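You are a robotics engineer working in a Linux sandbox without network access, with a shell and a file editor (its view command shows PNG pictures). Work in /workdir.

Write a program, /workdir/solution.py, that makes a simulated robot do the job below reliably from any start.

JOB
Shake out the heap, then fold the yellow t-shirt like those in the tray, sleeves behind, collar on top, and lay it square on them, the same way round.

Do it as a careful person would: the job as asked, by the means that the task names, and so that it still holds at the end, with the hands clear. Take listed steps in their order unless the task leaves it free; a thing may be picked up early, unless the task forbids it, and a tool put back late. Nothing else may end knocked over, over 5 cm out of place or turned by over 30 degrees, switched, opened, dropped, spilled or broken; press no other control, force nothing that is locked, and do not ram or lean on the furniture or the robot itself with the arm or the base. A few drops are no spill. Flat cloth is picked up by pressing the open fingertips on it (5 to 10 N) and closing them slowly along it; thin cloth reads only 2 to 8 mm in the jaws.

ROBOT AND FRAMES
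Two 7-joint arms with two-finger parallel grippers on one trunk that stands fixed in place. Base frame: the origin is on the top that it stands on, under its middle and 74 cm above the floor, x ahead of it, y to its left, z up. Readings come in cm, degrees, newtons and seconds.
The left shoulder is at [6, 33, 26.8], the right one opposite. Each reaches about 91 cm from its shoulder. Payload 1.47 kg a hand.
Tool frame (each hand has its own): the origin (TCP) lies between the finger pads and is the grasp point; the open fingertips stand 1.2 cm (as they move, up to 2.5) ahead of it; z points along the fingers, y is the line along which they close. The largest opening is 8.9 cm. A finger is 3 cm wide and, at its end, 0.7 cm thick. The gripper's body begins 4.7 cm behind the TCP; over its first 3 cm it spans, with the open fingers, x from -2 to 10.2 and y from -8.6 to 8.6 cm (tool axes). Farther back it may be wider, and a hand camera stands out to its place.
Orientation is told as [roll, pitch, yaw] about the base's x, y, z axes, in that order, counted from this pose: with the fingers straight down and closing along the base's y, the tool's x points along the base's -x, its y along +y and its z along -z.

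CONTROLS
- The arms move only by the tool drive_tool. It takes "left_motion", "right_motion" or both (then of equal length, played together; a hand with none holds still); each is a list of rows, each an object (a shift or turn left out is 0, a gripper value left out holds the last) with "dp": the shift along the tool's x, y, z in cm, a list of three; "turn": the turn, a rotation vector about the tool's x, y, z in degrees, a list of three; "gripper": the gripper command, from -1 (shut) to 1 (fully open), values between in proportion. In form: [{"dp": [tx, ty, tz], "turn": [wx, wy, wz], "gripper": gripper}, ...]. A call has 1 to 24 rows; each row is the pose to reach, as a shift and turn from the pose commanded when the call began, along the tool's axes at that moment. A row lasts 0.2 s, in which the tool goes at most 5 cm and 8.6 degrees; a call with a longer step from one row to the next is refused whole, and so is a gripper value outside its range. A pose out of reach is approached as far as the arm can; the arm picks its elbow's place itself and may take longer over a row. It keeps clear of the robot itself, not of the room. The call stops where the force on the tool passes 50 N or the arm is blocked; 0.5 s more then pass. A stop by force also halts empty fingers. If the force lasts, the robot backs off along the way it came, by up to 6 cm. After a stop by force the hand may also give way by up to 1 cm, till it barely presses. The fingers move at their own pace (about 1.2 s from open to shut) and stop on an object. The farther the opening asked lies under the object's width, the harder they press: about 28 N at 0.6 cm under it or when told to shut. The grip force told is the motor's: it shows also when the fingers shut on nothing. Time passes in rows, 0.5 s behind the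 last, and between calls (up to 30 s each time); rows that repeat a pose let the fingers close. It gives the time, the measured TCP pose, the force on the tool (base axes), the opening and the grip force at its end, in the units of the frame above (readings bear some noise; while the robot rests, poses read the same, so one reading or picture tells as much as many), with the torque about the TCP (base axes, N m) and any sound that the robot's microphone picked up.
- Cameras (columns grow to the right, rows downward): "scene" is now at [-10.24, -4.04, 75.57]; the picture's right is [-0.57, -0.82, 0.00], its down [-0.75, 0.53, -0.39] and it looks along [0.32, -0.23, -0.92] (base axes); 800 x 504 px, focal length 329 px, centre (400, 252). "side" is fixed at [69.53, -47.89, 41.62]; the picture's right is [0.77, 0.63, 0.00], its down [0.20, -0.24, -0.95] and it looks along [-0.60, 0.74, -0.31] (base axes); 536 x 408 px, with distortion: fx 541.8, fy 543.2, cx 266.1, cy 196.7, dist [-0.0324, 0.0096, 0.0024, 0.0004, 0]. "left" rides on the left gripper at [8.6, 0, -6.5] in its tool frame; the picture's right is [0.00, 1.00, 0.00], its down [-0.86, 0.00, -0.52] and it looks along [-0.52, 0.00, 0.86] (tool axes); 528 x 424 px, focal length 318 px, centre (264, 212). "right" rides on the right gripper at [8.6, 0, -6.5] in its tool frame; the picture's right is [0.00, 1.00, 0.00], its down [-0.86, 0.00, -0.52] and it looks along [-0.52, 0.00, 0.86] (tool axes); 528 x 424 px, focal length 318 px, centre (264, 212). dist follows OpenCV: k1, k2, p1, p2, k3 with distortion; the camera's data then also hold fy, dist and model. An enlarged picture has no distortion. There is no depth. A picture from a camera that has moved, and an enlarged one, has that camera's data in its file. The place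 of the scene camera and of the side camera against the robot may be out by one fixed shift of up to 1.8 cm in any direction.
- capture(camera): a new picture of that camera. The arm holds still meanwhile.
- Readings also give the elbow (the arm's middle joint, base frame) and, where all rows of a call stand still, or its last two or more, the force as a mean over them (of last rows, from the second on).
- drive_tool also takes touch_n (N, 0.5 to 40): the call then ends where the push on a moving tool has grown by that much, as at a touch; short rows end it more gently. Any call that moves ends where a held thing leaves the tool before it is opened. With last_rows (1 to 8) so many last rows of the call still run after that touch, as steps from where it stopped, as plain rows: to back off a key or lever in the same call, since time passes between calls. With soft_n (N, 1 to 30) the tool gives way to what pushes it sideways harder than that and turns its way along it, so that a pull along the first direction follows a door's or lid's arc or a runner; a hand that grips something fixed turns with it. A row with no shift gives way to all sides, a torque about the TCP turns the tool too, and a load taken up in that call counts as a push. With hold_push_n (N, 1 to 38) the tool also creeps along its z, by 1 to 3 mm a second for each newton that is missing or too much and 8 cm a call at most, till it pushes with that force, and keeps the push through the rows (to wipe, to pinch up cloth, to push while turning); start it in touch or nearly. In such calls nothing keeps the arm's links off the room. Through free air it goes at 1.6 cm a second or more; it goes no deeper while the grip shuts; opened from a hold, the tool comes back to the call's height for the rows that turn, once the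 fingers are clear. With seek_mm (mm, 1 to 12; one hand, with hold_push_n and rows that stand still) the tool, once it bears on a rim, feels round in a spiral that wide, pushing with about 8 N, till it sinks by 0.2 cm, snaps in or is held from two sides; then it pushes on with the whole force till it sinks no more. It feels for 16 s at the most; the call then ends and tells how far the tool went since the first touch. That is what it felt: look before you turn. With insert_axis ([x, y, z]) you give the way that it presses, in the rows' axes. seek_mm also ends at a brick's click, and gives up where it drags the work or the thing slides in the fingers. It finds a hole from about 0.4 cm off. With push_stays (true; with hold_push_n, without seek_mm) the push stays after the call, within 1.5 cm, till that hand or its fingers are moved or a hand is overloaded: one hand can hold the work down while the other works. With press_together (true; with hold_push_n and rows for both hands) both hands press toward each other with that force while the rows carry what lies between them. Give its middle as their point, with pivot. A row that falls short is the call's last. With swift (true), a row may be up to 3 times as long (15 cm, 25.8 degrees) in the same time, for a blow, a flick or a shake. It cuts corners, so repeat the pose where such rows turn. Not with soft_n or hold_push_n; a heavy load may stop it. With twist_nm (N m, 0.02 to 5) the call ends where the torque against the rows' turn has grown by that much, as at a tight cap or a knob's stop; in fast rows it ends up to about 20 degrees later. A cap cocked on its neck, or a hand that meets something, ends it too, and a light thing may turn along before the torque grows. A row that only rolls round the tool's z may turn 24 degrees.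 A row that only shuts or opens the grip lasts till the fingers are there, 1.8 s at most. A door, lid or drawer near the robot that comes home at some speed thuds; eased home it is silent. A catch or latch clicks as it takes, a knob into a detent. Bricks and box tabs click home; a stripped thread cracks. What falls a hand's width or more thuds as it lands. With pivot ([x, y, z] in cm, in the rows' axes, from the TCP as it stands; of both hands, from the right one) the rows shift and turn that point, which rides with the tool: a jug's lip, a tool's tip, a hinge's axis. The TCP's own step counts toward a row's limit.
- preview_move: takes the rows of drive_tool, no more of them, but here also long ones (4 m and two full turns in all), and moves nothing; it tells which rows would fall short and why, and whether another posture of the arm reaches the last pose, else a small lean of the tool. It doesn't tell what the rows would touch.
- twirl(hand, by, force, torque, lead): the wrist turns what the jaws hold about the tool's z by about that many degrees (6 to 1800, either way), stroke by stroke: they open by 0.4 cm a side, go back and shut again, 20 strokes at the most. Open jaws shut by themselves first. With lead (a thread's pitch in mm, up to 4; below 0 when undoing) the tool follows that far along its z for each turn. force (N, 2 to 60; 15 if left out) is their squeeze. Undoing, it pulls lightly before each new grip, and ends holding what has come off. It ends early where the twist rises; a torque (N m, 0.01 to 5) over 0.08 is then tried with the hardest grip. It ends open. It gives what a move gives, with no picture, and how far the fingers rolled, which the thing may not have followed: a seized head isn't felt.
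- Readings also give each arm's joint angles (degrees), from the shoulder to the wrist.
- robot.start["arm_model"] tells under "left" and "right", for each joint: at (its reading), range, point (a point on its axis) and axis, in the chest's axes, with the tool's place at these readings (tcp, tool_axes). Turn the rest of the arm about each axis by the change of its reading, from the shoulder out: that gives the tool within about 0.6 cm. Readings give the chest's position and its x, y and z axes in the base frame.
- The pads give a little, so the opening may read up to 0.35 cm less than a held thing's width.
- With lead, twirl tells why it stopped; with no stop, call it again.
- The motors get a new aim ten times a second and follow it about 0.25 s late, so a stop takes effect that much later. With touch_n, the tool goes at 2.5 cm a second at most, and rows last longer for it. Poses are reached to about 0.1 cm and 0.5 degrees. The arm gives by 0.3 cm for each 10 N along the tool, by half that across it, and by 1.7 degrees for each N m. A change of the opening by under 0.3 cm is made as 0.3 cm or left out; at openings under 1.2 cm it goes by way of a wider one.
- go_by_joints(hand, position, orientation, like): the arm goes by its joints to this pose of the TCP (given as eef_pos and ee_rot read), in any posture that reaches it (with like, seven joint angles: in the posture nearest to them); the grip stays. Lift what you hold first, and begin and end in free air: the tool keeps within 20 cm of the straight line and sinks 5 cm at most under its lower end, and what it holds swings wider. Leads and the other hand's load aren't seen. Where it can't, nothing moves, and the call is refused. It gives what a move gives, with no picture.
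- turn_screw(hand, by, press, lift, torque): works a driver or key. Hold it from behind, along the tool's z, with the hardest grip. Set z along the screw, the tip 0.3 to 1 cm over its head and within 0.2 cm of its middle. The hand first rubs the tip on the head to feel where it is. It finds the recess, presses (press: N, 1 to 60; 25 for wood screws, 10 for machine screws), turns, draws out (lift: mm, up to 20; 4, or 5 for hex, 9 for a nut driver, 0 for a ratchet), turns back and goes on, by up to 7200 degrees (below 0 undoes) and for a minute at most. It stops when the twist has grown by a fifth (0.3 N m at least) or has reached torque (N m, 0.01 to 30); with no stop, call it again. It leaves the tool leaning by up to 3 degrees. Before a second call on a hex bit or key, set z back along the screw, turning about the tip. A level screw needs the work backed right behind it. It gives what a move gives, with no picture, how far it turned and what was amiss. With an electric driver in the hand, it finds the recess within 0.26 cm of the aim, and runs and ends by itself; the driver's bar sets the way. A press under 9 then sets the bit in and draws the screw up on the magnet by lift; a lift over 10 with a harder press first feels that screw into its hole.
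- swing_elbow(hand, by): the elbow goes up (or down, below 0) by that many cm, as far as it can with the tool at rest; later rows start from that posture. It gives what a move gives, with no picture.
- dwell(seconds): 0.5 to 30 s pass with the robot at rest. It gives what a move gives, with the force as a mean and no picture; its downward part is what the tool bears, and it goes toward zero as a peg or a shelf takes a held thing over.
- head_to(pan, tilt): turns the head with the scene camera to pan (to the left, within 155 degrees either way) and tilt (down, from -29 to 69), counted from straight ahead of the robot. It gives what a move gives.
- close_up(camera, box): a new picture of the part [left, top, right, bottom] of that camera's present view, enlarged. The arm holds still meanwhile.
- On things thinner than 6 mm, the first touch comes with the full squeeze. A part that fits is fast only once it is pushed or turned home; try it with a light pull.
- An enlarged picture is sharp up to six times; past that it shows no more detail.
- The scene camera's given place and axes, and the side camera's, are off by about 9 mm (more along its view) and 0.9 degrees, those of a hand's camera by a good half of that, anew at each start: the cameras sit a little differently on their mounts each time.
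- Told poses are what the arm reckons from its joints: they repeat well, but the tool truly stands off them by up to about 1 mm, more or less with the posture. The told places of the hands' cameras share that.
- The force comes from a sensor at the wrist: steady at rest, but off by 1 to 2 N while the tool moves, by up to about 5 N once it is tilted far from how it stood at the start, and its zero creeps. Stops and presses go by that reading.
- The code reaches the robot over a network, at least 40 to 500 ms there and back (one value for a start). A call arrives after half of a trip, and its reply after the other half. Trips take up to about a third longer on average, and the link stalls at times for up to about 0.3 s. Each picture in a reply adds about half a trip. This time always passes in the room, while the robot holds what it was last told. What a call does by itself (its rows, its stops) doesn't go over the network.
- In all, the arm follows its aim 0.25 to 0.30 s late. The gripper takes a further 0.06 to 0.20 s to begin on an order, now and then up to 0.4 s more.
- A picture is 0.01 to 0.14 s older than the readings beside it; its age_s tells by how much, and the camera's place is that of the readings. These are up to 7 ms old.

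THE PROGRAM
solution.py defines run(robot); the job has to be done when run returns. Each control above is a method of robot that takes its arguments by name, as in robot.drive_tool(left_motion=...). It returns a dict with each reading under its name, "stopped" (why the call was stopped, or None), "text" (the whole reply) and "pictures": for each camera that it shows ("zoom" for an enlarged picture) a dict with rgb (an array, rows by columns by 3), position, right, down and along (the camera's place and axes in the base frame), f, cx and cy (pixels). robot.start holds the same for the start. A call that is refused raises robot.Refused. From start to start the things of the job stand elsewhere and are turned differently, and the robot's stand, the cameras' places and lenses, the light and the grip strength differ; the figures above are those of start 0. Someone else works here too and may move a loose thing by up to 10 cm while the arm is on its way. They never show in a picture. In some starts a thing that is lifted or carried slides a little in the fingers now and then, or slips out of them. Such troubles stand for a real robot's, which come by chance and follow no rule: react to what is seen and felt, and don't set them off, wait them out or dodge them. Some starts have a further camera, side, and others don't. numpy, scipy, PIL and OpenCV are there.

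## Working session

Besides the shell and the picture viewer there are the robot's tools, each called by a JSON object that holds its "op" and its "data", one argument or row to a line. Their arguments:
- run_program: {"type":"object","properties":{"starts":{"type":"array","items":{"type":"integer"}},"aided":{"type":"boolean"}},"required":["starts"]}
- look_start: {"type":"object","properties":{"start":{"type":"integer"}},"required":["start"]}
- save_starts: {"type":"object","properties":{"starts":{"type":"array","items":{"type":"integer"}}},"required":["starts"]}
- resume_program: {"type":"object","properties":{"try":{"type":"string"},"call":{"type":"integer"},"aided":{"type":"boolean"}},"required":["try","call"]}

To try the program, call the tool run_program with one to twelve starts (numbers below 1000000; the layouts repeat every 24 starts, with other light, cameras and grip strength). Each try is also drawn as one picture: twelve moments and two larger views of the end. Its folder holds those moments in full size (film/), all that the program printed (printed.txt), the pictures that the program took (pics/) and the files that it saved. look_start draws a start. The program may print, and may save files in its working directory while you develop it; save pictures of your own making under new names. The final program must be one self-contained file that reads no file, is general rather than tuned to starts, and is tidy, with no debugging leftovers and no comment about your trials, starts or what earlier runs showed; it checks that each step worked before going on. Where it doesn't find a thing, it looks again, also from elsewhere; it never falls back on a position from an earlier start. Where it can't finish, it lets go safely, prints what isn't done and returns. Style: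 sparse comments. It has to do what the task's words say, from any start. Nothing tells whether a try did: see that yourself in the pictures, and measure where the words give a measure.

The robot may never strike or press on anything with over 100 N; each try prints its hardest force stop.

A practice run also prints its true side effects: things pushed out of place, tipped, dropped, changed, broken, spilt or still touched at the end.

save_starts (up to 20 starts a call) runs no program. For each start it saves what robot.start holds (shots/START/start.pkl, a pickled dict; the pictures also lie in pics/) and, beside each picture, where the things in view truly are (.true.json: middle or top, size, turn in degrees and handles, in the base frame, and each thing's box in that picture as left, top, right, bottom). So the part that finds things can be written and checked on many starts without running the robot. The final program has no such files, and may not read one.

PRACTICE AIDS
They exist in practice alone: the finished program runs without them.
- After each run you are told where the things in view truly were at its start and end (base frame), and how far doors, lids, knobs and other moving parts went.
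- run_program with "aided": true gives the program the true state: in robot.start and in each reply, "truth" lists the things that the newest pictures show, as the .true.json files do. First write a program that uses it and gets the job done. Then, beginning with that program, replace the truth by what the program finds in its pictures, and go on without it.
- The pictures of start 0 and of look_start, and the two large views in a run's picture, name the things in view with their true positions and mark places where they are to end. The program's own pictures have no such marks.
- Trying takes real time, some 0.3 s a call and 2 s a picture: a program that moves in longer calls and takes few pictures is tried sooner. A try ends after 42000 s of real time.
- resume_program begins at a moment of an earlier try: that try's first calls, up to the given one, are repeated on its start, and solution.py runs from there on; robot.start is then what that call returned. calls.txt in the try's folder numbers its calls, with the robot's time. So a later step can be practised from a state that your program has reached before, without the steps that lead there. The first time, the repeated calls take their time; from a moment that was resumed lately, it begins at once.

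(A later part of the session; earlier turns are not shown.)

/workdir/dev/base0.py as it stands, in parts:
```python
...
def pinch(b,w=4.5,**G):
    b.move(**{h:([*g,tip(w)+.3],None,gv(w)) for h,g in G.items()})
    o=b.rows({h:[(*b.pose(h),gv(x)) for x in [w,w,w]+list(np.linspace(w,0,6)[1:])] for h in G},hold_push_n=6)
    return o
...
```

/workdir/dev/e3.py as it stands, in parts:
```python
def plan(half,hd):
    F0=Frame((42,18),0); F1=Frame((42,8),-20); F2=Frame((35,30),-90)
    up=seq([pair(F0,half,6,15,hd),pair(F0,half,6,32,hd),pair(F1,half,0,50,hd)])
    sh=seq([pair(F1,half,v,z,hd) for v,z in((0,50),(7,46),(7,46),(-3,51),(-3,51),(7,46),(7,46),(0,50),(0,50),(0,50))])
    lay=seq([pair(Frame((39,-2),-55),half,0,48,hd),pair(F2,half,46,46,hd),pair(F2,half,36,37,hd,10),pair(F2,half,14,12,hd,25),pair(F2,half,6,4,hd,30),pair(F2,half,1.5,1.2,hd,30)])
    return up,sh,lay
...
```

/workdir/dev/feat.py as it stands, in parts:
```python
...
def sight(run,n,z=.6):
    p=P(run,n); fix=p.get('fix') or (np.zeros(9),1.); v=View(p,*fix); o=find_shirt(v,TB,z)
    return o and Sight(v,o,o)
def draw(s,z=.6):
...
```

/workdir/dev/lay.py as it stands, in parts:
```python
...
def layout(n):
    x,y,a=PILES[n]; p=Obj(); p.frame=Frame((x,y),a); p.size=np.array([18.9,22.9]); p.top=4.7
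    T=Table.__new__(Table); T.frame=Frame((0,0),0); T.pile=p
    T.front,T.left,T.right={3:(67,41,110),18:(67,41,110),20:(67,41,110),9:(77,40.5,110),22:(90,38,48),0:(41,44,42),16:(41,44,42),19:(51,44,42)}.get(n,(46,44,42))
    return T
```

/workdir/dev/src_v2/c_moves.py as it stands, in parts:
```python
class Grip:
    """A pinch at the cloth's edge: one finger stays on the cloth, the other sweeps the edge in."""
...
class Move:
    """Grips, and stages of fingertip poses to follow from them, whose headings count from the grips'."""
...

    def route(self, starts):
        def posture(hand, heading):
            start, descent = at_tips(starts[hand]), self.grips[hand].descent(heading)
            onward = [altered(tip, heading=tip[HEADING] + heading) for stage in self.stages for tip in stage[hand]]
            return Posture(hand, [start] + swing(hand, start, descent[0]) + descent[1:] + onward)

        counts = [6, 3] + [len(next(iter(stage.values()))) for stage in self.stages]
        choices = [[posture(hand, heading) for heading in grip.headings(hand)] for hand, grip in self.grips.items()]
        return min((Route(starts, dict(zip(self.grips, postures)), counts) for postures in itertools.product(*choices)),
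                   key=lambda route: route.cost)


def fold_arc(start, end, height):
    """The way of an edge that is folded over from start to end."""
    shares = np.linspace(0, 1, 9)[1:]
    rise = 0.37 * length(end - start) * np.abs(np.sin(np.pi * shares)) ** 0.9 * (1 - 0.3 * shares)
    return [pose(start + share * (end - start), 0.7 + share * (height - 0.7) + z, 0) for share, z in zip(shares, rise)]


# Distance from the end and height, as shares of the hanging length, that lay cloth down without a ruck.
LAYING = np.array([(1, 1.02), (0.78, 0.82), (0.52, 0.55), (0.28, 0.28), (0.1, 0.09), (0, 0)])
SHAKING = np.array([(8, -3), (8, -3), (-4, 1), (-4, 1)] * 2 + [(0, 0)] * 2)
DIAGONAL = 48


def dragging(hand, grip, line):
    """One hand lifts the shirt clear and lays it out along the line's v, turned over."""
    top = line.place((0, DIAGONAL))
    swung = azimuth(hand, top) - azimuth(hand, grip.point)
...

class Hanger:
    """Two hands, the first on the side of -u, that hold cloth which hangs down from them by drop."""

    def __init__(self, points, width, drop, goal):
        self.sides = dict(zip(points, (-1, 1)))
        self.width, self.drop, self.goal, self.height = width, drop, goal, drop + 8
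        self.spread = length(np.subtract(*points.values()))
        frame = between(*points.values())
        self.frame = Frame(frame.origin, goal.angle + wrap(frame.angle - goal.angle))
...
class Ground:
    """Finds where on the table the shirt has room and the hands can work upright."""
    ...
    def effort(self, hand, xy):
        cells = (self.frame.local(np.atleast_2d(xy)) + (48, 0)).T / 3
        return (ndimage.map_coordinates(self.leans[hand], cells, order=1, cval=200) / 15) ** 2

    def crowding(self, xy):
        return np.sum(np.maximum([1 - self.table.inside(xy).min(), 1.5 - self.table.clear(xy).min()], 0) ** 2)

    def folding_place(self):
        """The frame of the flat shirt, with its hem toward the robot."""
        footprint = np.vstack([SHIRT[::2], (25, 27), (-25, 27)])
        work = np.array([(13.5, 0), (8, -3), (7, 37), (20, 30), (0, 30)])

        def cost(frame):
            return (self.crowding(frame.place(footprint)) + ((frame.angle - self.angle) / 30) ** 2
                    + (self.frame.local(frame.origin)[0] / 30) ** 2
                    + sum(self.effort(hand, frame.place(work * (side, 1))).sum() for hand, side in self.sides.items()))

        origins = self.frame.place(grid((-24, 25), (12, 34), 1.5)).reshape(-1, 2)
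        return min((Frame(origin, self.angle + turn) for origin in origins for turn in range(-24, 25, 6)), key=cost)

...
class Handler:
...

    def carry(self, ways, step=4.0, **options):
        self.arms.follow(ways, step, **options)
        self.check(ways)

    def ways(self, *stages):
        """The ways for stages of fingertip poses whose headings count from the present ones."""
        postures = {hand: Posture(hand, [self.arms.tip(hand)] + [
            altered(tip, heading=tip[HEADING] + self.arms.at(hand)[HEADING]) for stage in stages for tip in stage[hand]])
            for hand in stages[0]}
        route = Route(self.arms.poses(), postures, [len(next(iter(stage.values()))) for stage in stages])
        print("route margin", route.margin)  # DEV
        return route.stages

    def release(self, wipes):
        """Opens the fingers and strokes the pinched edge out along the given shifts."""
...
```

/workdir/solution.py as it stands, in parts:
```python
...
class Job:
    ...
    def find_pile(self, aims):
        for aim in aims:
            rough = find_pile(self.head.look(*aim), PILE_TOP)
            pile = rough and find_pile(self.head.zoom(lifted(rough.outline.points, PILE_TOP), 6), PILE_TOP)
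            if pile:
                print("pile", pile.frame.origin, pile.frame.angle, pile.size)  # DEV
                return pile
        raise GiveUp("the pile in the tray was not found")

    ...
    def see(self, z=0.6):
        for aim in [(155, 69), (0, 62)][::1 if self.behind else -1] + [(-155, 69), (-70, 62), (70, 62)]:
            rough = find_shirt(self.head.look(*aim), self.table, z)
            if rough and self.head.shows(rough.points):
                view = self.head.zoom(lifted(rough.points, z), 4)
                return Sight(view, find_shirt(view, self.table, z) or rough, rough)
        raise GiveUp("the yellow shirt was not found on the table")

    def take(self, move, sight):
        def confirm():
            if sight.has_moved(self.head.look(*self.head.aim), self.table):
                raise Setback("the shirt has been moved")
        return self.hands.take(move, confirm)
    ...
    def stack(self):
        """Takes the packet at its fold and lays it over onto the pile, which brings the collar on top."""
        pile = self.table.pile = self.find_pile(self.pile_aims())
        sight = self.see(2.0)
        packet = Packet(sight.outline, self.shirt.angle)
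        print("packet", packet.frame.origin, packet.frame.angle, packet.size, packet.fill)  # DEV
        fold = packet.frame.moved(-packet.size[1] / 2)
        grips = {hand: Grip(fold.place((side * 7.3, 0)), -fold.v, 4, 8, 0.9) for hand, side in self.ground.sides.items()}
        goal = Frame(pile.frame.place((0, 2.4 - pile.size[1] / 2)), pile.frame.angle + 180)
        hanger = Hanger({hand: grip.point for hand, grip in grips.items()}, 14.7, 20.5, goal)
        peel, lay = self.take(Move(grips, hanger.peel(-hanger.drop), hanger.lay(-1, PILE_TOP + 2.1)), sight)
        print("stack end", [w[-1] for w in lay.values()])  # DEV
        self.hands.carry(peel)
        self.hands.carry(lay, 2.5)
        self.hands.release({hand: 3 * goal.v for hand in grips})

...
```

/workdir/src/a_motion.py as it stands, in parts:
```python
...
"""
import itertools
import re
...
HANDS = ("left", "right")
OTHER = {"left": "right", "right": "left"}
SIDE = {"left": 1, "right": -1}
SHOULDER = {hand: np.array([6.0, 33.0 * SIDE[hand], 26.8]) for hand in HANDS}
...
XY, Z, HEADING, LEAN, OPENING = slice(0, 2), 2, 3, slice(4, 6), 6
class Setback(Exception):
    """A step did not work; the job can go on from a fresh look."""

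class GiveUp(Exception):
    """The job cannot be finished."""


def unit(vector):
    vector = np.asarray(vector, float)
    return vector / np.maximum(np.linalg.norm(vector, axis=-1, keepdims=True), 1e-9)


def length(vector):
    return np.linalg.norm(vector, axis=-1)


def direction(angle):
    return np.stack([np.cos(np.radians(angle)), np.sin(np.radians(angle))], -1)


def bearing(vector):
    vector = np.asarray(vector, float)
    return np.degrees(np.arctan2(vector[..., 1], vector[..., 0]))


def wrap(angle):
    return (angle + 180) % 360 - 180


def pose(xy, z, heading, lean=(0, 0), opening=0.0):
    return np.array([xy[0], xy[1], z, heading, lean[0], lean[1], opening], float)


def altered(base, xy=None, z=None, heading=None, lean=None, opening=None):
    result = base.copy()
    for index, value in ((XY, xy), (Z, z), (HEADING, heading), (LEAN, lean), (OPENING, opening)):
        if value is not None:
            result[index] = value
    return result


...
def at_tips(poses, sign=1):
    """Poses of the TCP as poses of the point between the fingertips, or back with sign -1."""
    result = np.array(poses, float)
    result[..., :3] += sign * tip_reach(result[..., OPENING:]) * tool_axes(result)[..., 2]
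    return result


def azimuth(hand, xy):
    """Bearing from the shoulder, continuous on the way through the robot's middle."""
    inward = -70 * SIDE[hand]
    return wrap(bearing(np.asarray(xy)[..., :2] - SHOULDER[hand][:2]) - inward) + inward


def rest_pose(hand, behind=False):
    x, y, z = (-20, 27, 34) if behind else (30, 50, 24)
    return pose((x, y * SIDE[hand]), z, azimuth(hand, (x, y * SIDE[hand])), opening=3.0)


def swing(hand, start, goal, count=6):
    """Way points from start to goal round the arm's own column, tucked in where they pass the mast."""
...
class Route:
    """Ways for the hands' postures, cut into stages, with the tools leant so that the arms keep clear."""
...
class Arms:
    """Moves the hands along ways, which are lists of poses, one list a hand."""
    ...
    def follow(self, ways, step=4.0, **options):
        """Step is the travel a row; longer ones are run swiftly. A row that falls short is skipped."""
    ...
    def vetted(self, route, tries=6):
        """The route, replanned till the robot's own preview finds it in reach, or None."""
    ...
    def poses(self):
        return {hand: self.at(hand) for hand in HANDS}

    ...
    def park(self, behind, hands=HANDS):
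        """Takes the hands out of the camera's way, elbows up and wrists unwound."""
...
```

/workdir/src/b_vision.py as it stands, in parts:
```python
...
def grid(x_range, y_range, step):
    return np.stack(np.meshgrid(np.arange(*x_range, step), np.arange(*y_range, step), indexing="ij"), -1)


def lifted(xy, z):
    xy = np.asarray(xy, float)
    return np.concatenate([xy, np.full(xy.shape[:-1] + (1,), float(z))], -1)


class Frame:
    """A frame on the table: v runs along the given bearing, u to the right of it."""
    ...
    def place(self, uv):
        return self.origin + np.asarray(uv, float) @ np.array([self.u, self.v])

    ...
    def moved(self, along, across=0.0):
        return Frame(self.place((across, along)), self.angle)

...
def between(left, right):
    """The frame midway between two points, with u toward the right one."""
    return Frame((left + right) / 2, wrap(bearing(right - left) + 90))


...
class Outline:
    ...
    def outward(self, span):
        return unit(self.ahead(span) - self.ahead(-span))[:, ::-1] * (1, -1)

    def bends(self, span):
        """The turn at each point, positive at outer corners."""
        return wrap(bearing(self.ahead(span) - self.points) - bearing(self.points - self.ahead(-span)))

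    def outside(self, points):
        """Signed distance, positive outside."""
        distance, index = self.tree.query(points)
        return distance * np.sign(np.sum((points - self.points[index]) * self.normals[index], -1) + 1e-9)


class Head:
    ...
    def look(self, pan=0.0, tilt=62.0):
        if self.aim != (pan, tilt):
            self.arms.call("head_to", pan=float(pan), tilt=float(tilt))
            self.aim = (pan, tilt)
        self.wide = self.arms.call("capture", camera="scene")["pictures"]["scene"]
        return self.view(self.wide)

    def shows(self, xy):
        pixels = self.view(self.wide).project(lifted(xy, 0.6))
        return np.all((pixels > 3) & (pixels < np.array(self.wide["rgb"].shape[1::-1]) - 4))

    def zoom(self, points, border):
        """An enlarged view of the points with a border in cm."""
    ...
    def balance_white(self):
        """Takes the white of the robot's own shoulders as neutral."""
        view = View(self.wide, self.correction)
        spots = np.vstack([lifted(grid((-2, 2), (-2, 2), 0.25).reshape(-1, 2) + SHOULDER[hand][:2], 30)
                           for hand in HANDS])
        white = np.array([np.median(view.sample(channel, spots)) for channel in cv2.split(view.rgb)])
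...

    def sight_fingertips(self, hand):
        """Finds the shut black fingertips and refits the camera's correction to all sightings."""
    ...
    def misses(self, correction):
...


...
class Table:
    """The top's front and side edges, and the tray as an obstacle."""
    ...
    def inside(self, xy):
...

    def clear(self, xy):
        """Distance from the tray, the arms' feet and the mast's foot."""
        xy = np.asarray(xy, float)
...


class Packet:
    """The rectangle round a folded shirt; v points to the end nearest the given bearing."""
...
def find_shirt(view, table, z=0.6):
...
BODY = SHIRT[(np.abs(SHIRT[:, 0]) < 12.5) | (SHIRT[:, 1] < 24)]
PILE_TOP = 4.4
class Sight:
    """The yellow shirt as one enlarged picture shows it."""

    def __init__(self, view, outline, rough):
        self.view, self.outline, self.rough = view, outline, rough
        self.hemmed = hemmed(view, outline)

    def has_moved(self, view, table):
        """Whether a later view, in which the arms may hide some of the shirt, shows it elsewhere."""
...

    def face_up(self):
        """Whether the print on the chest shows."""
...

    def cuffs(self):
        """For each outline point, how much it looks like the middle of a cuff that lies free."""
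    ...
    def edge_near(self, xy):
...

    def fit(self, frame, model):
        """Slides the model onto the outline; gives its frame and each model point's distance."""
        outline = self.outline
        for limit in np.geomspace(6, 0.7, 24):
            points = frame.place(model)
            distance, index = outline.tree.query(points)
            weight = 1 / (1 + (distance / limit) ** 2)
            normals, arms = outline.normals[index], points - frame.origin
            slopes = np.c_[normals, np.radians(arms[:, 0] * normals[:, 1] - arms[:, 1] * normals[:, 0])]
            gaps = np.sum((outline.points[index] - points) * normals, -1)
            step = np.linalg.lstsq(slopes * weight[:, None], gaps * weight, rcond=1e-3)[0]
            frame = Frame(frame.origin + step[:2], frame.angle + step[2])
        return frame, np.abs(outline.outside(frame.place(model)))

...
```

View /workdir/view/a.jpg

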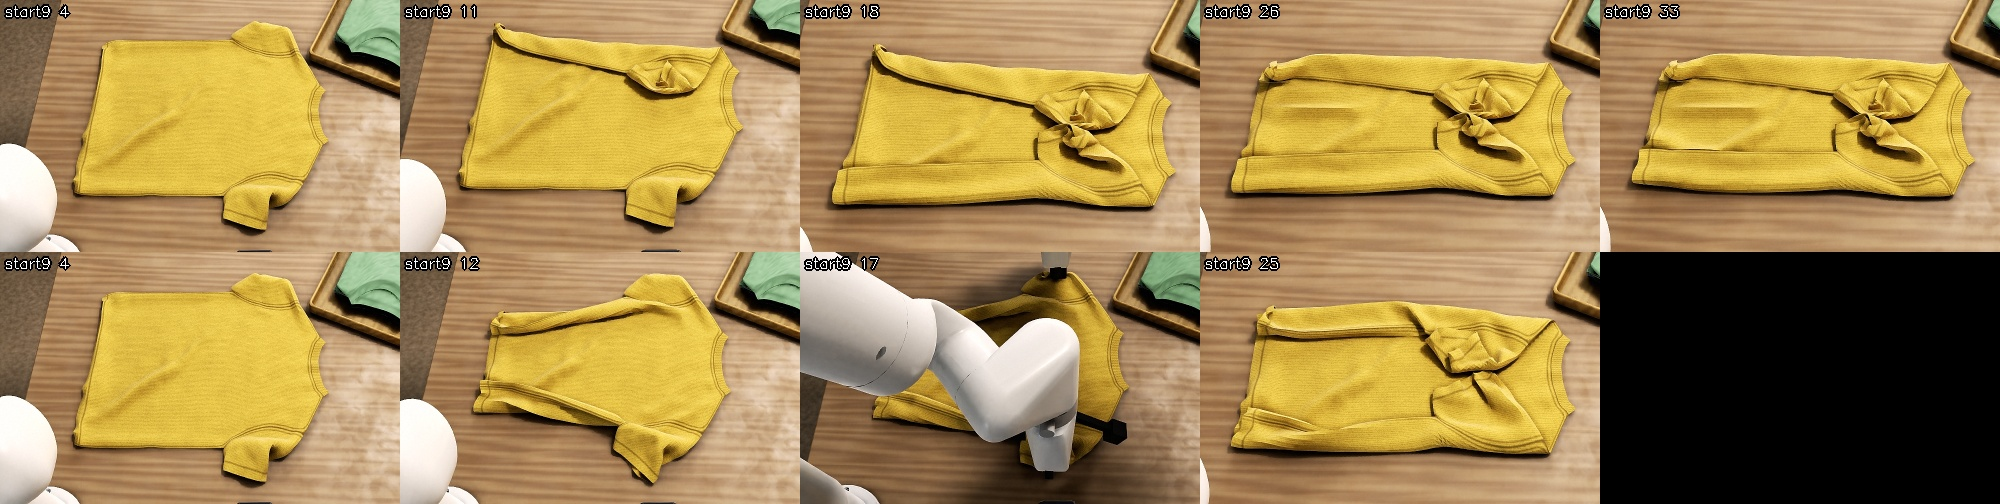

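```bash
cd /workdir && python3 - <<'E'
s=open('src/a_motion.py').read()
s=s.replace('''class GiveUp(Exception):''','''class OutOfReach(Setback):
    """The arms cannot do a move; nothing has been moved."""


class Spoilt(Exception):
    """The shirt has to be shaken out again."""


class GiveUp(Exception):''')
open('src/a_motion.py','w').write(s)

s=open('src/b_vision.py').read()
a=s.index("    def fit(self, frame, model):"); 
s=s[:a]+'''    def fit(self, frame, model, reach=6.0):
        """Slides the model onto the outline."""
        outline = self.outline
        for limit in np.geomspace(reach, 0.6, 24):
            points = frame.place(model)
            distance, index = outline.tree.query(points)
            weight = 1 / (1 + (distance / limit) ** 2)
            normals, arms = outline.normals[index], points - frame.origin
            slopes = np.c_[normals, np.radians(arms[:, 0] * normals[:, 1] - arms[:, 1] * normals[:, 0])]
            gaps = np.sum((outline.points[index] - points) * normals, -1)
            step = np.linalg.lstsq(np.vstack([slopes * weight[:, None], np.eye(3) / 2]),
                                   np.r_[gaps * weight, 0, 0, 0], rcond=None)[0]
            frame = Frame(frame.origin + step[:2], frame.angle + step[2])
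        return frame

    def misfit(self, frame, model):
        return np.abs(self.outline.outside(frame.place(model)))

    def hem(self, known=None):
        """The shirt's frame and the two ends of its hem, if most of the hem lies straight."""
        outline, likely = self.outline, self.hemmed
        if known:
            likely = np.maximum(likely, np.all(np.abs(known.local(outline.points)) < (17, 2.5), -1))
        level = likely * (np.abs(outline.bends(3.0)) < 35)
        run = ndimage.uniform_filter1d(level, int(24 / outline.STEP), mode="wrap") * (np.abs(outline.bends(11)) < 30)
        middle = run.argmax()
        if run[middle] < 0.55:
            return None
        frame = Frame(outline.points[middle], bearing(-outline.outward(10)[middle]))
        near = np.roll(outline.points, 90 - middle, axis=0)[:180]
        start, end = (np.argmax(frame.local(near) @ (side, -1)) for side in (-1, 1))
        frame = between(near[start], near[end])
        straight = np.abs(frame.local(near[start:end])[:, 1]).max(initial=0) < 2.8
        return (frame, near[[start, end]]) if straight and 21 < length(near[end] - near[start]) < 35 else None

    def outermost(self, frame, side, low, high):
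        """The u, counted outward, and the v of the cloth's farthest point to one side between two heights."""
        local = frame.local(self.outline.points) * (side, 1)
        return max(local[(local[:, 1] > low) & (local[:, 1] < high)].tolist(), default=(0, low))

    def extent(self, frame, side, low, high):
        return self.outermost(frame, side, low, high)[0]
'''
open('src/b_vision.py','w').write(s)

s=open('src/c_moves.py').read()
s=s.replace("    def route(self, starts):\n","    def routes(self, starts):\n")
s=s.replace('''        return min((Route(starts, dict(zip(self.grips, postures)), counts) for postures in itertools.product(*choices)),
                   key=lambda route: route.cost)
''','''        return [Route(starts, dict(zip(self.grips, postures)), counts) for postures in itertools.product(*choices)]
''')
a=s.index("def fold_arc("); b=s.index("# Distance from the end")
s=s[:a]+'''def fold_arc(start, end, height):
    """The way of an edge that is folded over from start to end."""
    shares = np.linspace(0, 1, 9)[1:]
    rise = 0.37 * length(end - start) * np.abs(np.sin(np.pi * shares)) ** 0.9 * (1 - 0.3 * shares)
    return [pose(start + share * (end - start), 0.7 + share * (height - 0.7) + z, 0) for share, z in zip(shares, rise)]


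def drawn_fold(start, end, height, shift):
    """The edge first draws the cloth along by the shift, higher than the tray's rim, and is then folded over."""
    far = start + shift - 1.5 * unit(shift)
    drawing = [pose(start + share * (far - start), z, 0) for share, z in ((0.15, 2.5), (0.5, 5), (1, 5))]
    arc = fold_arc(start + shift, end + shift, height)[2:]
    return drawing + [altered(tip, z=max(tip[Z], z)) for tip, z in zip(arc, np.linspace(5, height, len(arc)))]


'''+s[b:]
a=s.index("DIAGONAL = 48"); b=s.index("class Hanger:")
s=s[:a]+'''DIAGONAL, DRAG, DRAW = 48, 11, 9


def trailing(hand, start, line, turn):
    """One hand lifts the shirt clear from its start, then lays it out along the line's v."""
    rise = [altered(start, z=z) for z in (max(start[Z], 35), DIAGONAL + 11)]
    lay = [pose(line.place((0, DRAG + along)), 3 + up, turn) for along, up in LAYING * DIAGONAL]
    return ({hand: [start] + rise + swing(hand, rise[-1], altered(lay[0], z=DIAGONAL + 8))},
            {hand: lay + [pose(line.origin, 1.5, turn)]})


def dragging(hand, grip, line):
    """Laying the shirt against the way that the gripped edge faced turns it over."""
    swung = azimuth(hand, line.place((0, DIAGONAL))) - azimuth(hand, grip.point)
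    turn = swung + wrap(line.angle - bearing(grip.normal) - swung)
    return Move({hand: grip}, *trailing(hand, pose(grip.point - 2 * grip.normal, 14, 0), line, turn))


'''+s[b:]
a=s.index("    def folding_place(self):"); b=s.index("    def carry(self, ways")
s=s[:a]+'''    def folding_places(self):
        """The frames where the shirt is spread, hem toward the robot, and where its first fold draws it to."""
        near = -int(np.sign(self.frame.local(self.table.pile.frame.origin)[0]) < 0) or 1
        crossing = next(hand for hand, side in self.sides.items() if side == near)
        spread = np.vstack([BODY[::2], (22, 27), (-22, 27), (22, 36), (-22, 36)])
        drawn = np.c_[near * np.minimum(near * spread[:, 0], 13.5), spread[:, 1]]

        def cost(frame):
            before = frame.moved(0, -near * DRAW)
            return (self.crowding(before.place(spread)) + self.crowding(frame.place(drawn))
                    + ((frame.angle - self.angle) / 30) ** 2 + (self.frame.local(frame.origin)[0] / 30) ** 2
                    + min(self.effort(crossing, frame.place((-16 * near, 3)))[0], 4)
                    + sum(self.effort(hand, frame.place(np.array([(8, -3), (7, 37)]) * (side, 1))).sum()
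                          + self.effort(hand, before.place((side * 13.5, 0)))[0] for hand, side in self.sides.items()))

        origins = self.frame.place(grid((-18, 19), (15, 31), 1.5)).reshape(-1, 2)
        best = min((Frame(origin, self.angle + turn) for origin in origins for turn in range(-24, 25, 6)), key=cost)
        return best.moved(0, -near * DRAW), best

    def turning_place(self):
        """A crosswise frame for the shirt, in which either hand reaches either end of the hem."""
        def cost(frame):
            work = frame.place([(-13.5, 0), (13.5, 0)])
            return (self.crowding(frame.place(BODY[::2])) + sum(self.effort(hand, work).sum() for hand in HANDS)
                    + (length(self.frame.local(frame.place((0, 20))) - (0, 38)) / 20) ** 2)

        origins = self.frame.place(grid((-24, 25), (26, 52), 2.0)).reshape(-1, 2)
        return min((Frame(origin, self.angle + turn) for origin in origins for turn in (-90, 90)), key=cost)

    def dragging_line(self, hand):
        """The frame where this hand ends with the shirt trailing along v, toward the other hand."""
        footprint = np.vstack([grid((-10, 11), (14, 60), 5.0).reshape(-1, 2), (-4, -2), (4, -2)])

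        def cost(line):
            return (self.crowding(line.place(footprint))
                    + self.effort(hand, line.place([(0, 0), (0, DIAGONAL + DRAG)])).sum() / 2
                    + self.effort(OTHER[hand], line.place([(-7, 45), (7, 45)])).sum()
                    + (length(self.frame.local(line.place((0, 24))) - (0, 40)) / 20) ** 2)

        middles = self.frame.place(grid((-18, 19), (30, 60), 3.0)).reshape(-1, 2)
        return min((Frame(middle, self.angle + self.sides[hand] * turn).moved(-24)
                    for middle in middles for turn in range(60, 136, 10)), key=cost)


class Handler:
    """Takes hold of cloth, moves it and lets it go."""

    def __init__(self, arms):
        self.arms = arms

    def holds(self, hand):
        return self.arms.opening[hand] < 1 and self.arms.width(hand) > 0.08

    def check(self, hands):
        if not all(self.holds(hand) for hand in hands):
            raise Setback("the cloth is not in the fingers")

    def choose(self, moves):
        """The easiest of the moves that the arms can do with the fingers upright enough to pinch."""
        plans = [(move, route) for move in moves for route in move.routes(self.arms.poses()) if route.margin > -4]
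        for move, route in sorted(plans, key=lambda plan: plan[1].cost)[:5]:
            route = self.arms.vetted(route)
            if route and all(posture.effort[posture.chain][9] < 4 for posture in route.postures.values()):
                print("take margin", route.margin, {h[0]: w[-1] for h, w in route.stages[1].items()})  # DEV
                return move, route
        raise OutOfReach("the cloth is out of reach")

    def take(self, moves, confirm):
        """Pinches the cloth, if confirm finds it still in place, and gives the ways of the move's stages."""
        move, route = self.choose(moves)
        for ways in route.stages[:2]:
            self.arms.follow(ways, 8.0)
            confirm()
        closing = {}
        for hand, grip in move.grips.items():
            at = self.arms.at(hand)
            shut = at_tips(altered(at_tips(at), xy=grip.point, opening=0), -1)
            closing[hand] = [at + share * (altered(shut, z=at[Z]) - at) for share in np.r_[0, np.linspace(0, 1, 7)]]
        self.carry(closing, hold_push_n=6)
        print("widths", [self.arms.width(h) for h in closing])  # DEV
        return route.stages[2:]

'''+s[b:]
s=s.replace('''        print("route margin", route.margin)  # DEV
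        return route.stages
''','''        return (self.arms.vetted(route) or route).stages
''')
open('src/c_moves.py','w').write(s)
E
cat > src/d_job.py <<'E'
AIMS = [(0, 62), (155, 69), (-155, 69), (75, 66), (-75, 66)]
FOLD_SLACK, HALF_FOLD, SHIRT_LENGTH = 0.5, 35.3, 44
HEM_ZONE, SLEEVE_ZONE = (0, 20), (24, 44)


def aims_at(xy):
    """The head's aims, the likeliest for this place first."""
    return sorted(AIMS[:3], key=lambda aim: abs(wrap(aim[0] - bearing(xy)))) + AIMS[3:]


class Job:
    """Each stage looks at the shirt, then either finds its goal reached or makes one move toward it."""

    def __init__(self, robot):
        self.arms = Arms(robot)
        self.head, self.hands = Head(self.arms), Handler(self.arms)
        self.behind, self.sighted = False, set()
        self.table = self.ground = self.spreading = self.folding = self.shirt = None
        self.shaken = False
        globals()["FIX"] = lambda: (self.head.correction, self.head.gains)  # DEV

    def face(self, behind, hands=HANDS):
        """Takes the hands to the front or the back, where the camera is first matched to the fingertips."""
        self.arms.park(behind, hands)
        if behind in self.sighted:
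            return
        self.sighted.add(behind)
        for x, y in ((-30, 15), (-50, 9)) if behind else ((34, 26), (52, 9)):
            goals = {hand: pose((x, y * SIDE[hand]), 14, azimuth(hand, (x, y * SIDE[hand])), (0, 35 * SIDE[hand]))
                     for hand in hands}
            self.arms.follow(self.arms.route({hand: swing(hand, self.arms.tip(hand), goal, 3)
                                              for hand, goal in goals.items()}).stages[0], 6.0)
            self.head.look(*aims_at((x, y))[0])
            for hand in hands:
                self.head.sight_fingertips(hand)
        print("calib", np.round(self.head.correction, 3).tolist(), len(self.head.sightings), np.abs(self.head.misses(self.head.correction)).max())  # DEV
        self.arms.park(behind, hands)

    def find_pile(self, near):
        for aim in aims_at(near):
            rough = find_pile(self.head.look(*aim), PILE_TOP)
            if rough and self.head.shows(rough.outline.points):
                pile = find_pile(self.head.zoom(lifted(rough.outline.points, PILE_TOP), 6), PILE_TOP)
                if pile:
                    print("pile", pile.frame.origin, pile.frame.angle, pile.size)  # DEV
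                    return pile
        raise GiveUp("the pile in the tray was not found")

    def survey(self):
        self.arms.park(False)
        self.head.look()
        self.head.balance_white()
        front = self.head.wide
        near = self.find_pile((1, 0)).frame.origin
        self.behind = bool(near[0] < 5)
        self.face(self.behind)
        self.table = Table(self.head.view(front))
        self.table.pile = self.find_pile(near)
        self.ground = Ground(self.table, self.behind)
        self.spreading, self.folding = self.ground.folding_places()
        print("table", self.table.frame.angle, self.table.front, self.table.left, self.table.right, "place", self.folding.origin, self.folding.angle)  # DEV
        return True

    def see(self, z=0.6, near=None):
        for aim in aims_at(self.spreading.origin if near is None else near):
            rough = find_shirt(self.head.look(*aim), self.table, z)
            if rough and self.head.shows(rough.points):
                view = self.head.zoom(lifted(rough.points, z), 4)
                print("SEE")  # DEV
                return Sight(view, find_shirt(view, self.table, z) or rough)
        raise GiveUp("the yellow shirt was not found on the table")

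    def take(self, sight, *moves):
        def confirm():
            if sight.has_moved(self.head.look(*self.head.aim), self.table):
                raise Setback("the shirt has been moved")
        return self.hands.take(moves, confirm)

    def best_cuff(self, sight, hand, weights=1.0):
        """The score and grip of the edge that is most like a cuff, among those that suit the hand."""
        points = sight.outline.points
        open_ground = (self.table.clear(points + 2.5 * sight.outline.normals) > 0) & (self.table.inside(points) > 1)
        radius = length(points - SHOULDER[hand][:2])
        scores = (sight.cuffs() + 0.01) * weights * open_ground * np.interp(radius, (16, 23, 69, 80), (0.01, 1, 1, 0.01))
        if not open_ground.any():
            return 0.0, Grip(sight.outline.centre, self.table.pile.frame.v, z=PILE_TOP + 2)
        print("cuff", hand, scores.max(), sight.edge(scores.argmax()))  # DEV
        return scores.max(), Grip(*sight.edge(scores.argmax()))

    def draw_out(self, sight):
        """Lifts the shirt by a cuff and lays it out on the working side; gives the hand, which keeps its hold."""
        lead, other = self.ground.sides
        hand = other if self.best_cuff(sight, other)[0] > 1.3 * self.best_cuff(sight, lead)[0] else lead
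        if (sight.outline.centre[0] < -3) != self.behind:
            self.face(not self.behind, [hand])
            sight = self.see(near=sight.outline.centre)
        lift, lay = self.take(sight, dragging(hand, self.best_cuff(sight, hand)[1], self.ground.dragging_line(hand)))
        self.hands.carry(lift, 7.0)
        self.hands.carry(lay, 5.0)
        return hand

    def stretch_and_shake(self):
        """Shakes the shirt out between both hands and lays it down; gives the length of cloth between them."""
        def hanger(limit=99.0, slack=0.0):
            points = {hand: self.arms.tip(hand)[XY] for hand in self.ground.sides}
            width = min(length(np.subtract(*points.values())) - slack, limit)
            return Hanger(points, width, 30, self.spreading.moved(33))

        loose = hanger(limit=39)
        self.hands.carry(*self.hands.ways(loose.lift(-17)), 6.0)
        self.hands.carry(*self.hands.ways(hanger().ways([(loose.goal.moved(-17), loose.height, 54)])), touch_n=3.5)
        span, taut = hanger().width, hanger(slack=2.5)
        print("span", span)  # DEV
        shake, lay = self.hands.ways(taut.shake(-17), taut.lay(-1))
        self.hands.carry(shake, 13.0)
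        self.hands.carry(lay, 5.0)
        return span

    def hang_by_cuffs(self, sight):
        """A span longer than that of the cuffs means a corner of the hem, and leaves the other cuff lying free."""
        first = self.draw_out(sight)
        second, mistaken = OTHER[first], None
        wipes = {hand: 3 * side * self.spreading.u for hand, side in self.ground.sides.items()}
        while True:
            sight = self.see()
            far = length(sight.outline.points - self.arms.tip(first)[XY])
            if mistaken is None:
                weights = np.interp(far.max() - far, (2.5, 7, 20), (1, 0.15, 0.01))
            else:
                weights = 0.01 + (far > 25) * (length(sight.outline.points - mistaken) > 12)
            self.take(sight, Move({second: self.best_cuff(sight, second, weights)[1]}))
            if self.stretch_and_shake() < 48.6 or mistaken is not None:
                return self.hands.release(wipes)
            mistaken = self.arms.tip(second)[XY]
            self.hands.release({second: wipes[second]})
            self.arms.park(self.behind, [second])

    def hang_by_hem(self, sight, hem, ends):
        """Shakes the shirt out by its hem and lays it face down, or crosswise if the hands have to change over."""
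        def move(order, goal, trail=1):
            held = dict(zip(self.ground.sides, order))
            goal = Frame(goal.moved(1.5).origin, goal.angle + 90 * (1 - trail))
            hanger = Hanger({hand: grip.point for hand, grip in held.items()}, length(ends[1] - ends[0]) - 4.2, 42, goal)
            return Move(held, hanger.lift(20 * trail), hanger.shake(20 * trail), hanger.lay(trail))

        grips = [Grip(sight.edge_near(end - 2.4 * side * hem.u)[0], -hem.v) for end, side in zip(ends, (-1, 1))]
        grips = grips[::-1] if sight.face_up() else grips
        goal = self.spreading
        if abs(wrap(between(grips[0].point, grips[1].point).angle - self.ground.angle)) < 110:
            moves = [move(grips, goal)]
        else:
            goal = self.ground.turning_place()
            moves = [move(grips[::-1], goal, trail) for trail in (1, -1)]
        lift, shake, lay = self.take(sight, *moves)
        self.shirt, self.shaken = None, False
        self.hands.carry(lift, 6.0)
        self.hands.carry(shake, 13.0)
        self.hands.carry(lay)
        self.hands.release({hand: -2.5 * goal.v for hand in HANDS})
        self.shirt, self.shaken = goal, goal is self.spreading

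    def lies_flat(self, sight):
        frame = sight.fit(self.shirt, BODY)
        misfit, sleeves = sight.misfit(frame, BODY), [sight.extent(frame, side, *SLEEVE_ZONE) for side in (-1, 1)]
        print("flat", frame.origin, frame.angle, misfit.mean(), misfit.max(), sleeves, sight.face_up())  # DEV
        if misfit.mean() < 1.5:
            self.shirt = frame
        return (misfit.mean() < 0.6 and misfit.max() < 3 and min(sleeves) > 16.5 and not sight.face_up()
                and length(frame.place(BODY) - self.spreading.place(BODY)).max() < 7)

    def shake_out(self):
        sight = self.see()
        if self.shaken and self.lies_flat(sight):
            return True
        hem = sight.hem(self.shirt)
        print("hem", hem and hem[1].tolist(), sight.face_up())  # DEV
        if hem and self.table.clear(hem[1] - 2 * hem[0].v).min() > 0:
            try:
                return self.hang_by_hem(sight, *hem)
            except OutOfReach:
                pass
        self.shirt, self.shaken = None, False
        return self.hang_by_cuffs(sight)

    def crease(self):
        return self.table.pile.size[0] / 2 + 0.5

    def sticks_out(self, sight, side, zone):
        return sight.extent(self.shirt, side, *zone) > self.crease() + 1.5

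    def follow_shirt(self, sight):
        """Refits the shirt's frame to those of its edges that are not folded in."""
        model = [BODY[np.abs(BODY[:, 0]) < self.crease() - 1]]
        model += [BODY[side * BODY[:, 0] > 15] for side in (-1, 1) if sight.extent(self.shirt, side, 15, 22) > 14]
        self.shirt = sight.fit(self.shirt, np.vstack(model), 3.0)
        misfit = sight.misfit(self.shirt, model[0])
        print("fit", self.shirt.origin, self.shirt.angle, misfit.mean(), misfit.max(), np.array([[sight.extent(self.shirt, s, *b) for b in ((0, 5), (10, 20), (24, 32), (32, 44))] for s in (-1, 1)]).round(1).tolist())  # DEV
        if misfit.mean() > 1.0:
            raise Spoilt("the shirt has lost its shape")

    def side_grips(self, sight, side):
        """Grips on the sleeve and beside the hem, as far as these still stick out."""
        shirt, grips = self.shirt, []
        if self.sticks_out(sight, side, SLEEVE_ZONE):
            u, v = sight.outermost(shirt, side, *SLEEVE_ZONE)
            edge, normal = sight.edge_near(shirt.place((side * 21, 29) if u > 16.4 else (side * u, v)))
            grips.append(Grip(edge, normal + 0.5 * side * shirt.u, VAR.get("depth", 1.8)))
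        if self.sticks_out(sight, side, HEM_ZONE):
            grips.append(Grip(shirt.place((side * sight.extent(shirt, side, 2.5, 4.5), 3.5)), side * shirt.u, 1.9))
        return grips

    def fold_side(self, sight, side, grips):
        """Folds with both hands if they reach, else with the nearer one, the sleeve first."""
        def move(hands, draw=0.0):
            ways = {}
            for hand, grip in zip(hands, grips):
                u, v = shirt.local(grip.point)
                fold = grip.point, shirt.place((2 * side * (self.crease() + FOLD_SLACK) - u, v)), 2.5 if v > 20 else 1.9
                ways[hand] = drawn_fold(*fold, draw * side * shirt.u) if draw else fold_arc(*fold)
            return Move(dict(zip(hands, grips)), ways)

        shirt, stages = self.shirt, None
        if len(grips) == 2:
            draw = side * shirt.local(self.folding.origin)[0]
            draw = min(draw, DRAW + 2) if draw > 4 else 0.0
            try:
                stages = self.take(sight, move(HANDS, draw), move(HANDS[::-1], draw))
                self.shirt = shirt.moved(0, side * draw)
            except OutOfReach:
                pass
        [ways] = stages or self.take(sight, *(move([hand]) for hand in HANDS))
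        print("side", side, [shirt.local(g.point) for g in grips], self.shirt.origin)  # DEV
        self.hands.carry(ways)
        self.hands.release({hand: -3.5 * side * shirt.u for hand in ways})

    def fold_sides(self):
        sight = self.see()
        self.follow_shirt(sight)
        first = int(np.sign(self.spreading.local(self.folding.origin)[0]))
        for side in (first, -first):
            grips = self.side_grips(sight, side)
            if grips:
                return self.fold_side(sight, side, grips)
        return True

    def is_packet(self, packet):
        print("packet", packet.frame.origin, packet.frame.angle, packet.size, packet.fill)  # DEV
        return np.abs(packet.size - self.table.pile.size - 1).max() < 2.5 and packet.fill > 0.84

    def fold_in_half(self):
        sight = self.see(1.2)
        if self.is_packet(Packet(sight.outline, self.shirt.angle)):
            return True
        self.follow_shirt(sight)
        shirt = self.shirt
        grips = {hand: Grip(shirt.place((side * (sight.extent(shirt, side, 1, 6) - 2.6), 0)), -shirt.v, 2.6, 8)
                 for hand, side in self.ground.sides.items()}
        arcs = {hand: fold_arc(grip.point, grip.point + HALF_FOLD * shirt.v, 3) for hand, grip in grips.items()}
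        self.hands.carry(*self.take(sight, Move(grips, arcs)))
        self.hands.release({hand: 2.5 * shirt.v for hand in grips})

    def stack(self):
        """Takes the packet at its fold and lays it over onto the pile, which brings the collar on top."""
        pile = self.table.pile = self.find_pile(self.table.pile.frame.origin)
        sight = self.see(1.2)
        packet = Packet(sight.outline, self.shirt.angle)
        if not self.is_packet(packet):
            raise Spoilt("the folded shirt has come apart")
        fold = packet.frame.moved(-packet.size[1] / 2)
        grips = {hand: Grip(fold.place((side * (sight.extent(fold, side, 1, 6) - 2.4), 0)), -fold.v, 4, 8, 0.9)
                 for hand, side in self.ground.sides.items()}
        points = {hand: grip.point for hand, grip in grips.items()}
        goal = Frame(pile.frame.place((0, 2.4 - pile.size[1] / 2)), pile.frame.angle + 180)
        hanger = Hanger(points, length(np.subtract(*points.values())), 20.5, goal)
        peel, lay = self.take(sight, Move(grips, hanger.peel(-hanger.drop), hanger.lay(-1, PILE_TOP + 2.1)))
        print("stack end", [w[-1] for w in lay.values()])  # DEV
        self.hands.carry(peel)
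        self.hands.carry(lay, 2.5)
        self.hands.release({hand: 3 * goal.v for hand in grips})
        self.arms.park(self.behind)
        local = pile.frame.local(self.see(PILE_TOP + 1.2, pile.frame.origin).outline.points)
        print("edges", -local.min(0) - pile.size / 2, local.max(0) - pile.size / 2)  # DEV
        return True

    def let_go(self):
        """Lays down whatever hangs from the hands, then opens and lifts them."""
        hanging = [hand for hand in self.ground.sides if self.hands.holds(hand) and self.arms.tip(hand)[Z] > 10][:1] \
            if self.ground else []
        for hand in sorted(HANDS, key=lambda hand: hand in hanging):
            with contextlib.suppress(Setback):
                if hand in hanging:
                    tip, line = self.arms.tip(hand), self.ground.dragging_line(hand)
                    turn = azimuth(hand, line.place((0, DIAGONAL / 2))) - tip[HEADING]
                    self.arms.park(self.behind, [OTHER[hand]])
                    for ways in self.hands.ways(*trailing(hand, pose(tip, tip[Z], 0), line, turn)):
                        self.arms.follow(ways, 6.0)
            with contextlib.suppress(Setback):
                if self.hands.holds(hand) or self.arms.tip(hand)[Z] < 10:
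                    self.hands.release({hand: (0, 0)})

    def complete(self, stage, moves):
        for _ in range(moves + 1):
            print("STAGE", stage.__name__)  # DEV
            try:
                if stage():
                    return
            except Setback as setback:
                print(f"Trying again: {setback}.")
                self.let_go()
            self.arms.park(self.behind)
            checkpoint(self, stage)  # DEV
        raise Spoilt("a step failed again and again")

    def work(self):
        self.complete(self.survey, 2)
        for _ in range(ROUNDS):
            try:
                for stage, moves in ((self.shake_out, 10), (self.fold_sides, 7), (self.fold_in_half, 3), (self.stack, 3)):
                    if skip(stage): continue  # DEV
                    self.complete(stage, moves)
                return
            except Spoilt as spoilt:
                print(f"Starting over: {spoilt}.")
                self.shaken = False
        raise GiveUp("the shirt would not fold neatly")


ROUNDS = 4


def run(robot):
    job = Job(robot)
    try:
        job.work()
        print("The shirt is folded and lies on the pile.")
    except (GiveUp, Spoilt, robot.Refused) as reason:
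        job.let_go()
        job.arms.park(job.behind)
        print(f"The shirt is not neatly folded on the pile: {reason}.")
E
sed -i 's/^import itertools/import contextlib\nimport itertools/' src/a_motion.py
sed -i 's/def __init__(self, view, outline, rough):/def __init__(self, view, outline):/; s/self.view, self.outline, self.rough = view, outline, rough/self.view, self.outline = view, outline/' src/b_vision.py
sed -i 's/Sight(v,o,o)/Sight(v,o)/' dev/feat.py
cat > dev/plan.py <<'E'
exec(open('/workdir/dev/off.py').read()); exec(open('/workdir/dev/lay.py').read())
import time
print('layout  F  | drag cuff hem side1 side2 half stack | turn1 turn2')
for n in [int(x) for x in sys.argv[1:]] or (0,1,2,3,4,6,7,9,12,13,14,18,19,20,22,23):
    T=layout(n); b=T.pile.frame.origin[0]<5; t=time.time(); G=Ground(T,b); S,F=G.folding_places(); h1,h2=G.sides; L=G.dragging_line(h1); U=G.turning_place(); t=time.time()-t
    R={h:rest_pose(h,b) for h in HANDS}; out=[]
    def ev(*ms,st=R):
        r=min((r for m in ms for r in m.routes(st)),key=lambda r:r.cost); out.append('%.1f/%d/%d'%(r.margin,max(length(w[-1][LEAN]) for w in r.stages[1].values()),max(length(w[-1][LEAN]) for w in r.stages[-1].values())))
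    ev(dragging(h1,Grip((22,-9),direction(55)) if b else Grip((36,18),direction(145)),L),st={h1:rest_pose(h1),h2:R[h2]})
    g={h1:Grip(L.origin,L.v),h2:Grip(L.place((0,46)),L.v)}; H=Hanger({h:x.point for h,x in g.items()},43,30,S.moved(33)); ev(Move(g,H.lift(-17),H.shake(-17),H.lay(-1)))
    def hem(A,B,o=1,tr=1):
        g={h:Grip(A.place((o*s*13.5,0)),-A.v) for h,s in G.sides.items()}; H=Hanger({h:x.point for h,x in g.items()},27.4,42,Frame(B.moved(1.5).origin,B.angle+90*(1-tr))); return Move(g,H.lift(20*tr),H.shake(20*tr),H.lay(tr))
    ev(hem(S.moved(6),S))
    s=int(np.sign(S.local(F.origin)[0]))
    def side(A,s,hs,d):
        g=dict(zip(hs,[Grip(A.place((s*20.5,29)),s*A.u,1.8),Grip(A.place((s*15.9,3.5)),s*A.u,1.9)]))
        return Move(g,{h:(drawn_fold(x.point,A.place(A.local(x.point)*(-1,1)+(s*20,0)),2,s*d*A.u) if d else fold_arc(x.point,A.place(A.local(x.point)*(-1,1)+(s*20,0)),2)) for h,x in g.items()})
    ev(side(S,s,HANDS,DRAW),side(S,s,HANDS[::-1],DRAW)); ev(side(F,-s,HANDS,0),side(F,-s,HANDS[::-1],0))
    g={h:Grip(F.place((s*7,0)),-F.v,2.6,8) for h,s in G.sides.items()}; ev(Move(g,{h:fold_arc(x.point,x.point+35*F.v,3) for h,x in g.items()}))
    g={h:Grip(F.place((s*7.3,21.5)),-F.v,4,8) for h,s in G.sides.items()}; p=T.pile
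    H=Hanger({h:x.point for h,x in g.items()},14.7,20.5,Frame(p.frame.place((0,-8.7)),p.frame.angle+180)); ev(Move(g,H.peel(-20.5),H.lay(-1,6.5)))
    ev(hem(S,U),hem(S,U,1,-1)); ev(hem(U,S)); ev(hem(U,S,-1))
    print(n,'%.1fs'%t,F.origin,F.angle,L.origin.round(),L.angle,U.origin,U.angle,*out)
E
python3 dev/plan.py
```

```text
layout  F  | drag cuff hem side1 side2 half stack | turn1 turn2
0 2.7s [-27.   16.5] 192.0 [-65. -38.] 70.0 [-40.   0.] 90.0 2.0/4/9 2.9/9/9 2.6/9/9 3.4/4/18 -2.7/15/42 1.0/19/18 2.2/18/18 -2.9/4/9 2.6/9/9 2.6/7/9
1 2.5s [-24.   9.] 186.0 [-59. -38.] 70.0 [-38.  -4.] 90.0 3.5/4/0 3.5/4/0 2.8/4/9 3.4/4/9 -0.7/11/42 2.1/10/18 2.6/19/59 -2.0/9/9 2.6/9/9 2.8/9/9
2 2.6s [-28.5  10.5] 198.0 [-62. -38.] 70.0 [-40.  -2.] 90.0 1.7/4/0 3.4/4/18 2.3/4/0 3.4/4/9 -0.2/22/28 3.4/19/28 2.2/11/59 -3.4/4/9 2.3/7/9 2.3/7/0
3 2.7s [21.  6.] -6.0 [54. 27.] -130.0 [38. -8.] 90.0 3.4/9/0 3.4/9/0 3.4/9/9 5.9/4/0 3.0/4/0 1.7/8/0 2.5/8/27 3.0/28/0 3.4/4/9 3.4/9/9
4 2.3s [-28.5  10.5] 198.0 [-62. -38.] 70.0 [-38.  -2.] 90.0 1.7/4/0 3.4/4/18 2.3/4/0 3.4/4/9 -0.2/22/28 3.4/19/28 2.3/11/59 -3.4/4/9 2.3/4/9 2.3/4/0
6 1.9s [-24.    7.5] 186.0 [-66. -30.] 60.0 [-38.  -6.] 90.0 3.5/4/9 3.6/8/0 2.8/4/0 3.5/4/9 0.1/11/28 1.7/10/18 2.1/12/59 -0.6/9/9 2.2/9/0 2.8/9/0
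7 2.0s [-21.    7.5] 174.0 [-65. -38.] 70.0 [-38.  -4.] 90.0 2.0/4/9 3.0/9/0 3.0/9/9 3.5/4/28 -1.5/23/42 2.4/8/18 1.2/19/41 -2.0/9/9 2.6/9/9 3.0/9/9
9 2.0s [30.  6.] 0.0 [51. 24.] -120.0 [38. -6.] 90.0 3.2/9/0 4.3/9/0 3.4/9/0 4.1/4/9 3.3/9/18 1.9/6/9 2.1/8/41 3.7/9/0 3.4/4/0 3.4/9/0
12 1.9s [-24.    7.5] 186.0 [-42. -39.] 90.0 [-38.  -6.] 90.0 0.9/4/0 3.7/4/0 2.8/4/0 3.5/4/9 0.1/11/28 1.7/10/18 0.4/12/59 -0.6/9/9 2.2/9/0 2.8/9/0
13 2.8s [-27.  15.] 198.0 [-65. -35.] 70.0 [-42.   0.] 90.0 1.5/4/9 3.7/9/18 2.9/9/9 4.0/4/9 -2.0/15/42 1.4/18/18 2.6/11/59 -1.5/4/18 2.7/9/9 2.9/9/9
14 2.4s [-24.   6.] 186.0 [-42. -39.] 90.0 [-38.  -6.] 90.0 0.9/4/0 3.1/4/0 2.9/4/0 3.0/4/9 0.4/25/28 1.3/9/9 1.1/12/59 -0.6/9/9 2.2/9/0 2.9/9/0
18 2.0s [21.  -1.5] 0.0 [51. 27.] -130.0 [ 38. -14.] 90.0 3.5/9/0 3.7/9/0 3.3/9/9 4.5/4/0 3.3/4/0 1.0/6/0 3.0/8/18 2.8/15/0 3.4/4/9 3.4/9/9
19 2.3s [-27.   16.5] 198.0 [-65. -35.] 70.0 [-46.   0.] 90.0 1.5/4/9 3.3/9/18 2.8/9/9 4.3/4/9 -2.4/15/42 0.8/18/18 2.1/11/59 -1.2/4/9 2.6/18/9 2.8/18/9
20 2.3s [21.   4.5] -6.0 [51. 30.] -130.0 [ 38. -10.] 90.0 3.4/9/0 3.9/9/0 3.2/9/9 6.1/4/0 3.3/4/0 1.7/8/0 2.8/8/18 3.0/28/0 3.1/4/9 3.2/9/9
22 2.6s [30. 12.] -12.0 [33. 33.] -60.0 [30.  2.] -90.0 2.9/9/0 5.0/4/0 3.8/9/0 6.0/4/0 2.3/9/42 2.8/28/28 3.7/19/42 3.3/9/0 3.8/4/0 3.6/9/0
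23 2.6s [-27.   16.5] 198.0 [-65. -32.] 70.0 [-44.   0.] 90.0 1.4/4/9 3.3/9/18 2.8/9/9 4.3/4/9 -2.4/15/42 0.8/18/18 2.8/11/59 -1.0/4/18 2.6/9/9 2.8/9/9
```

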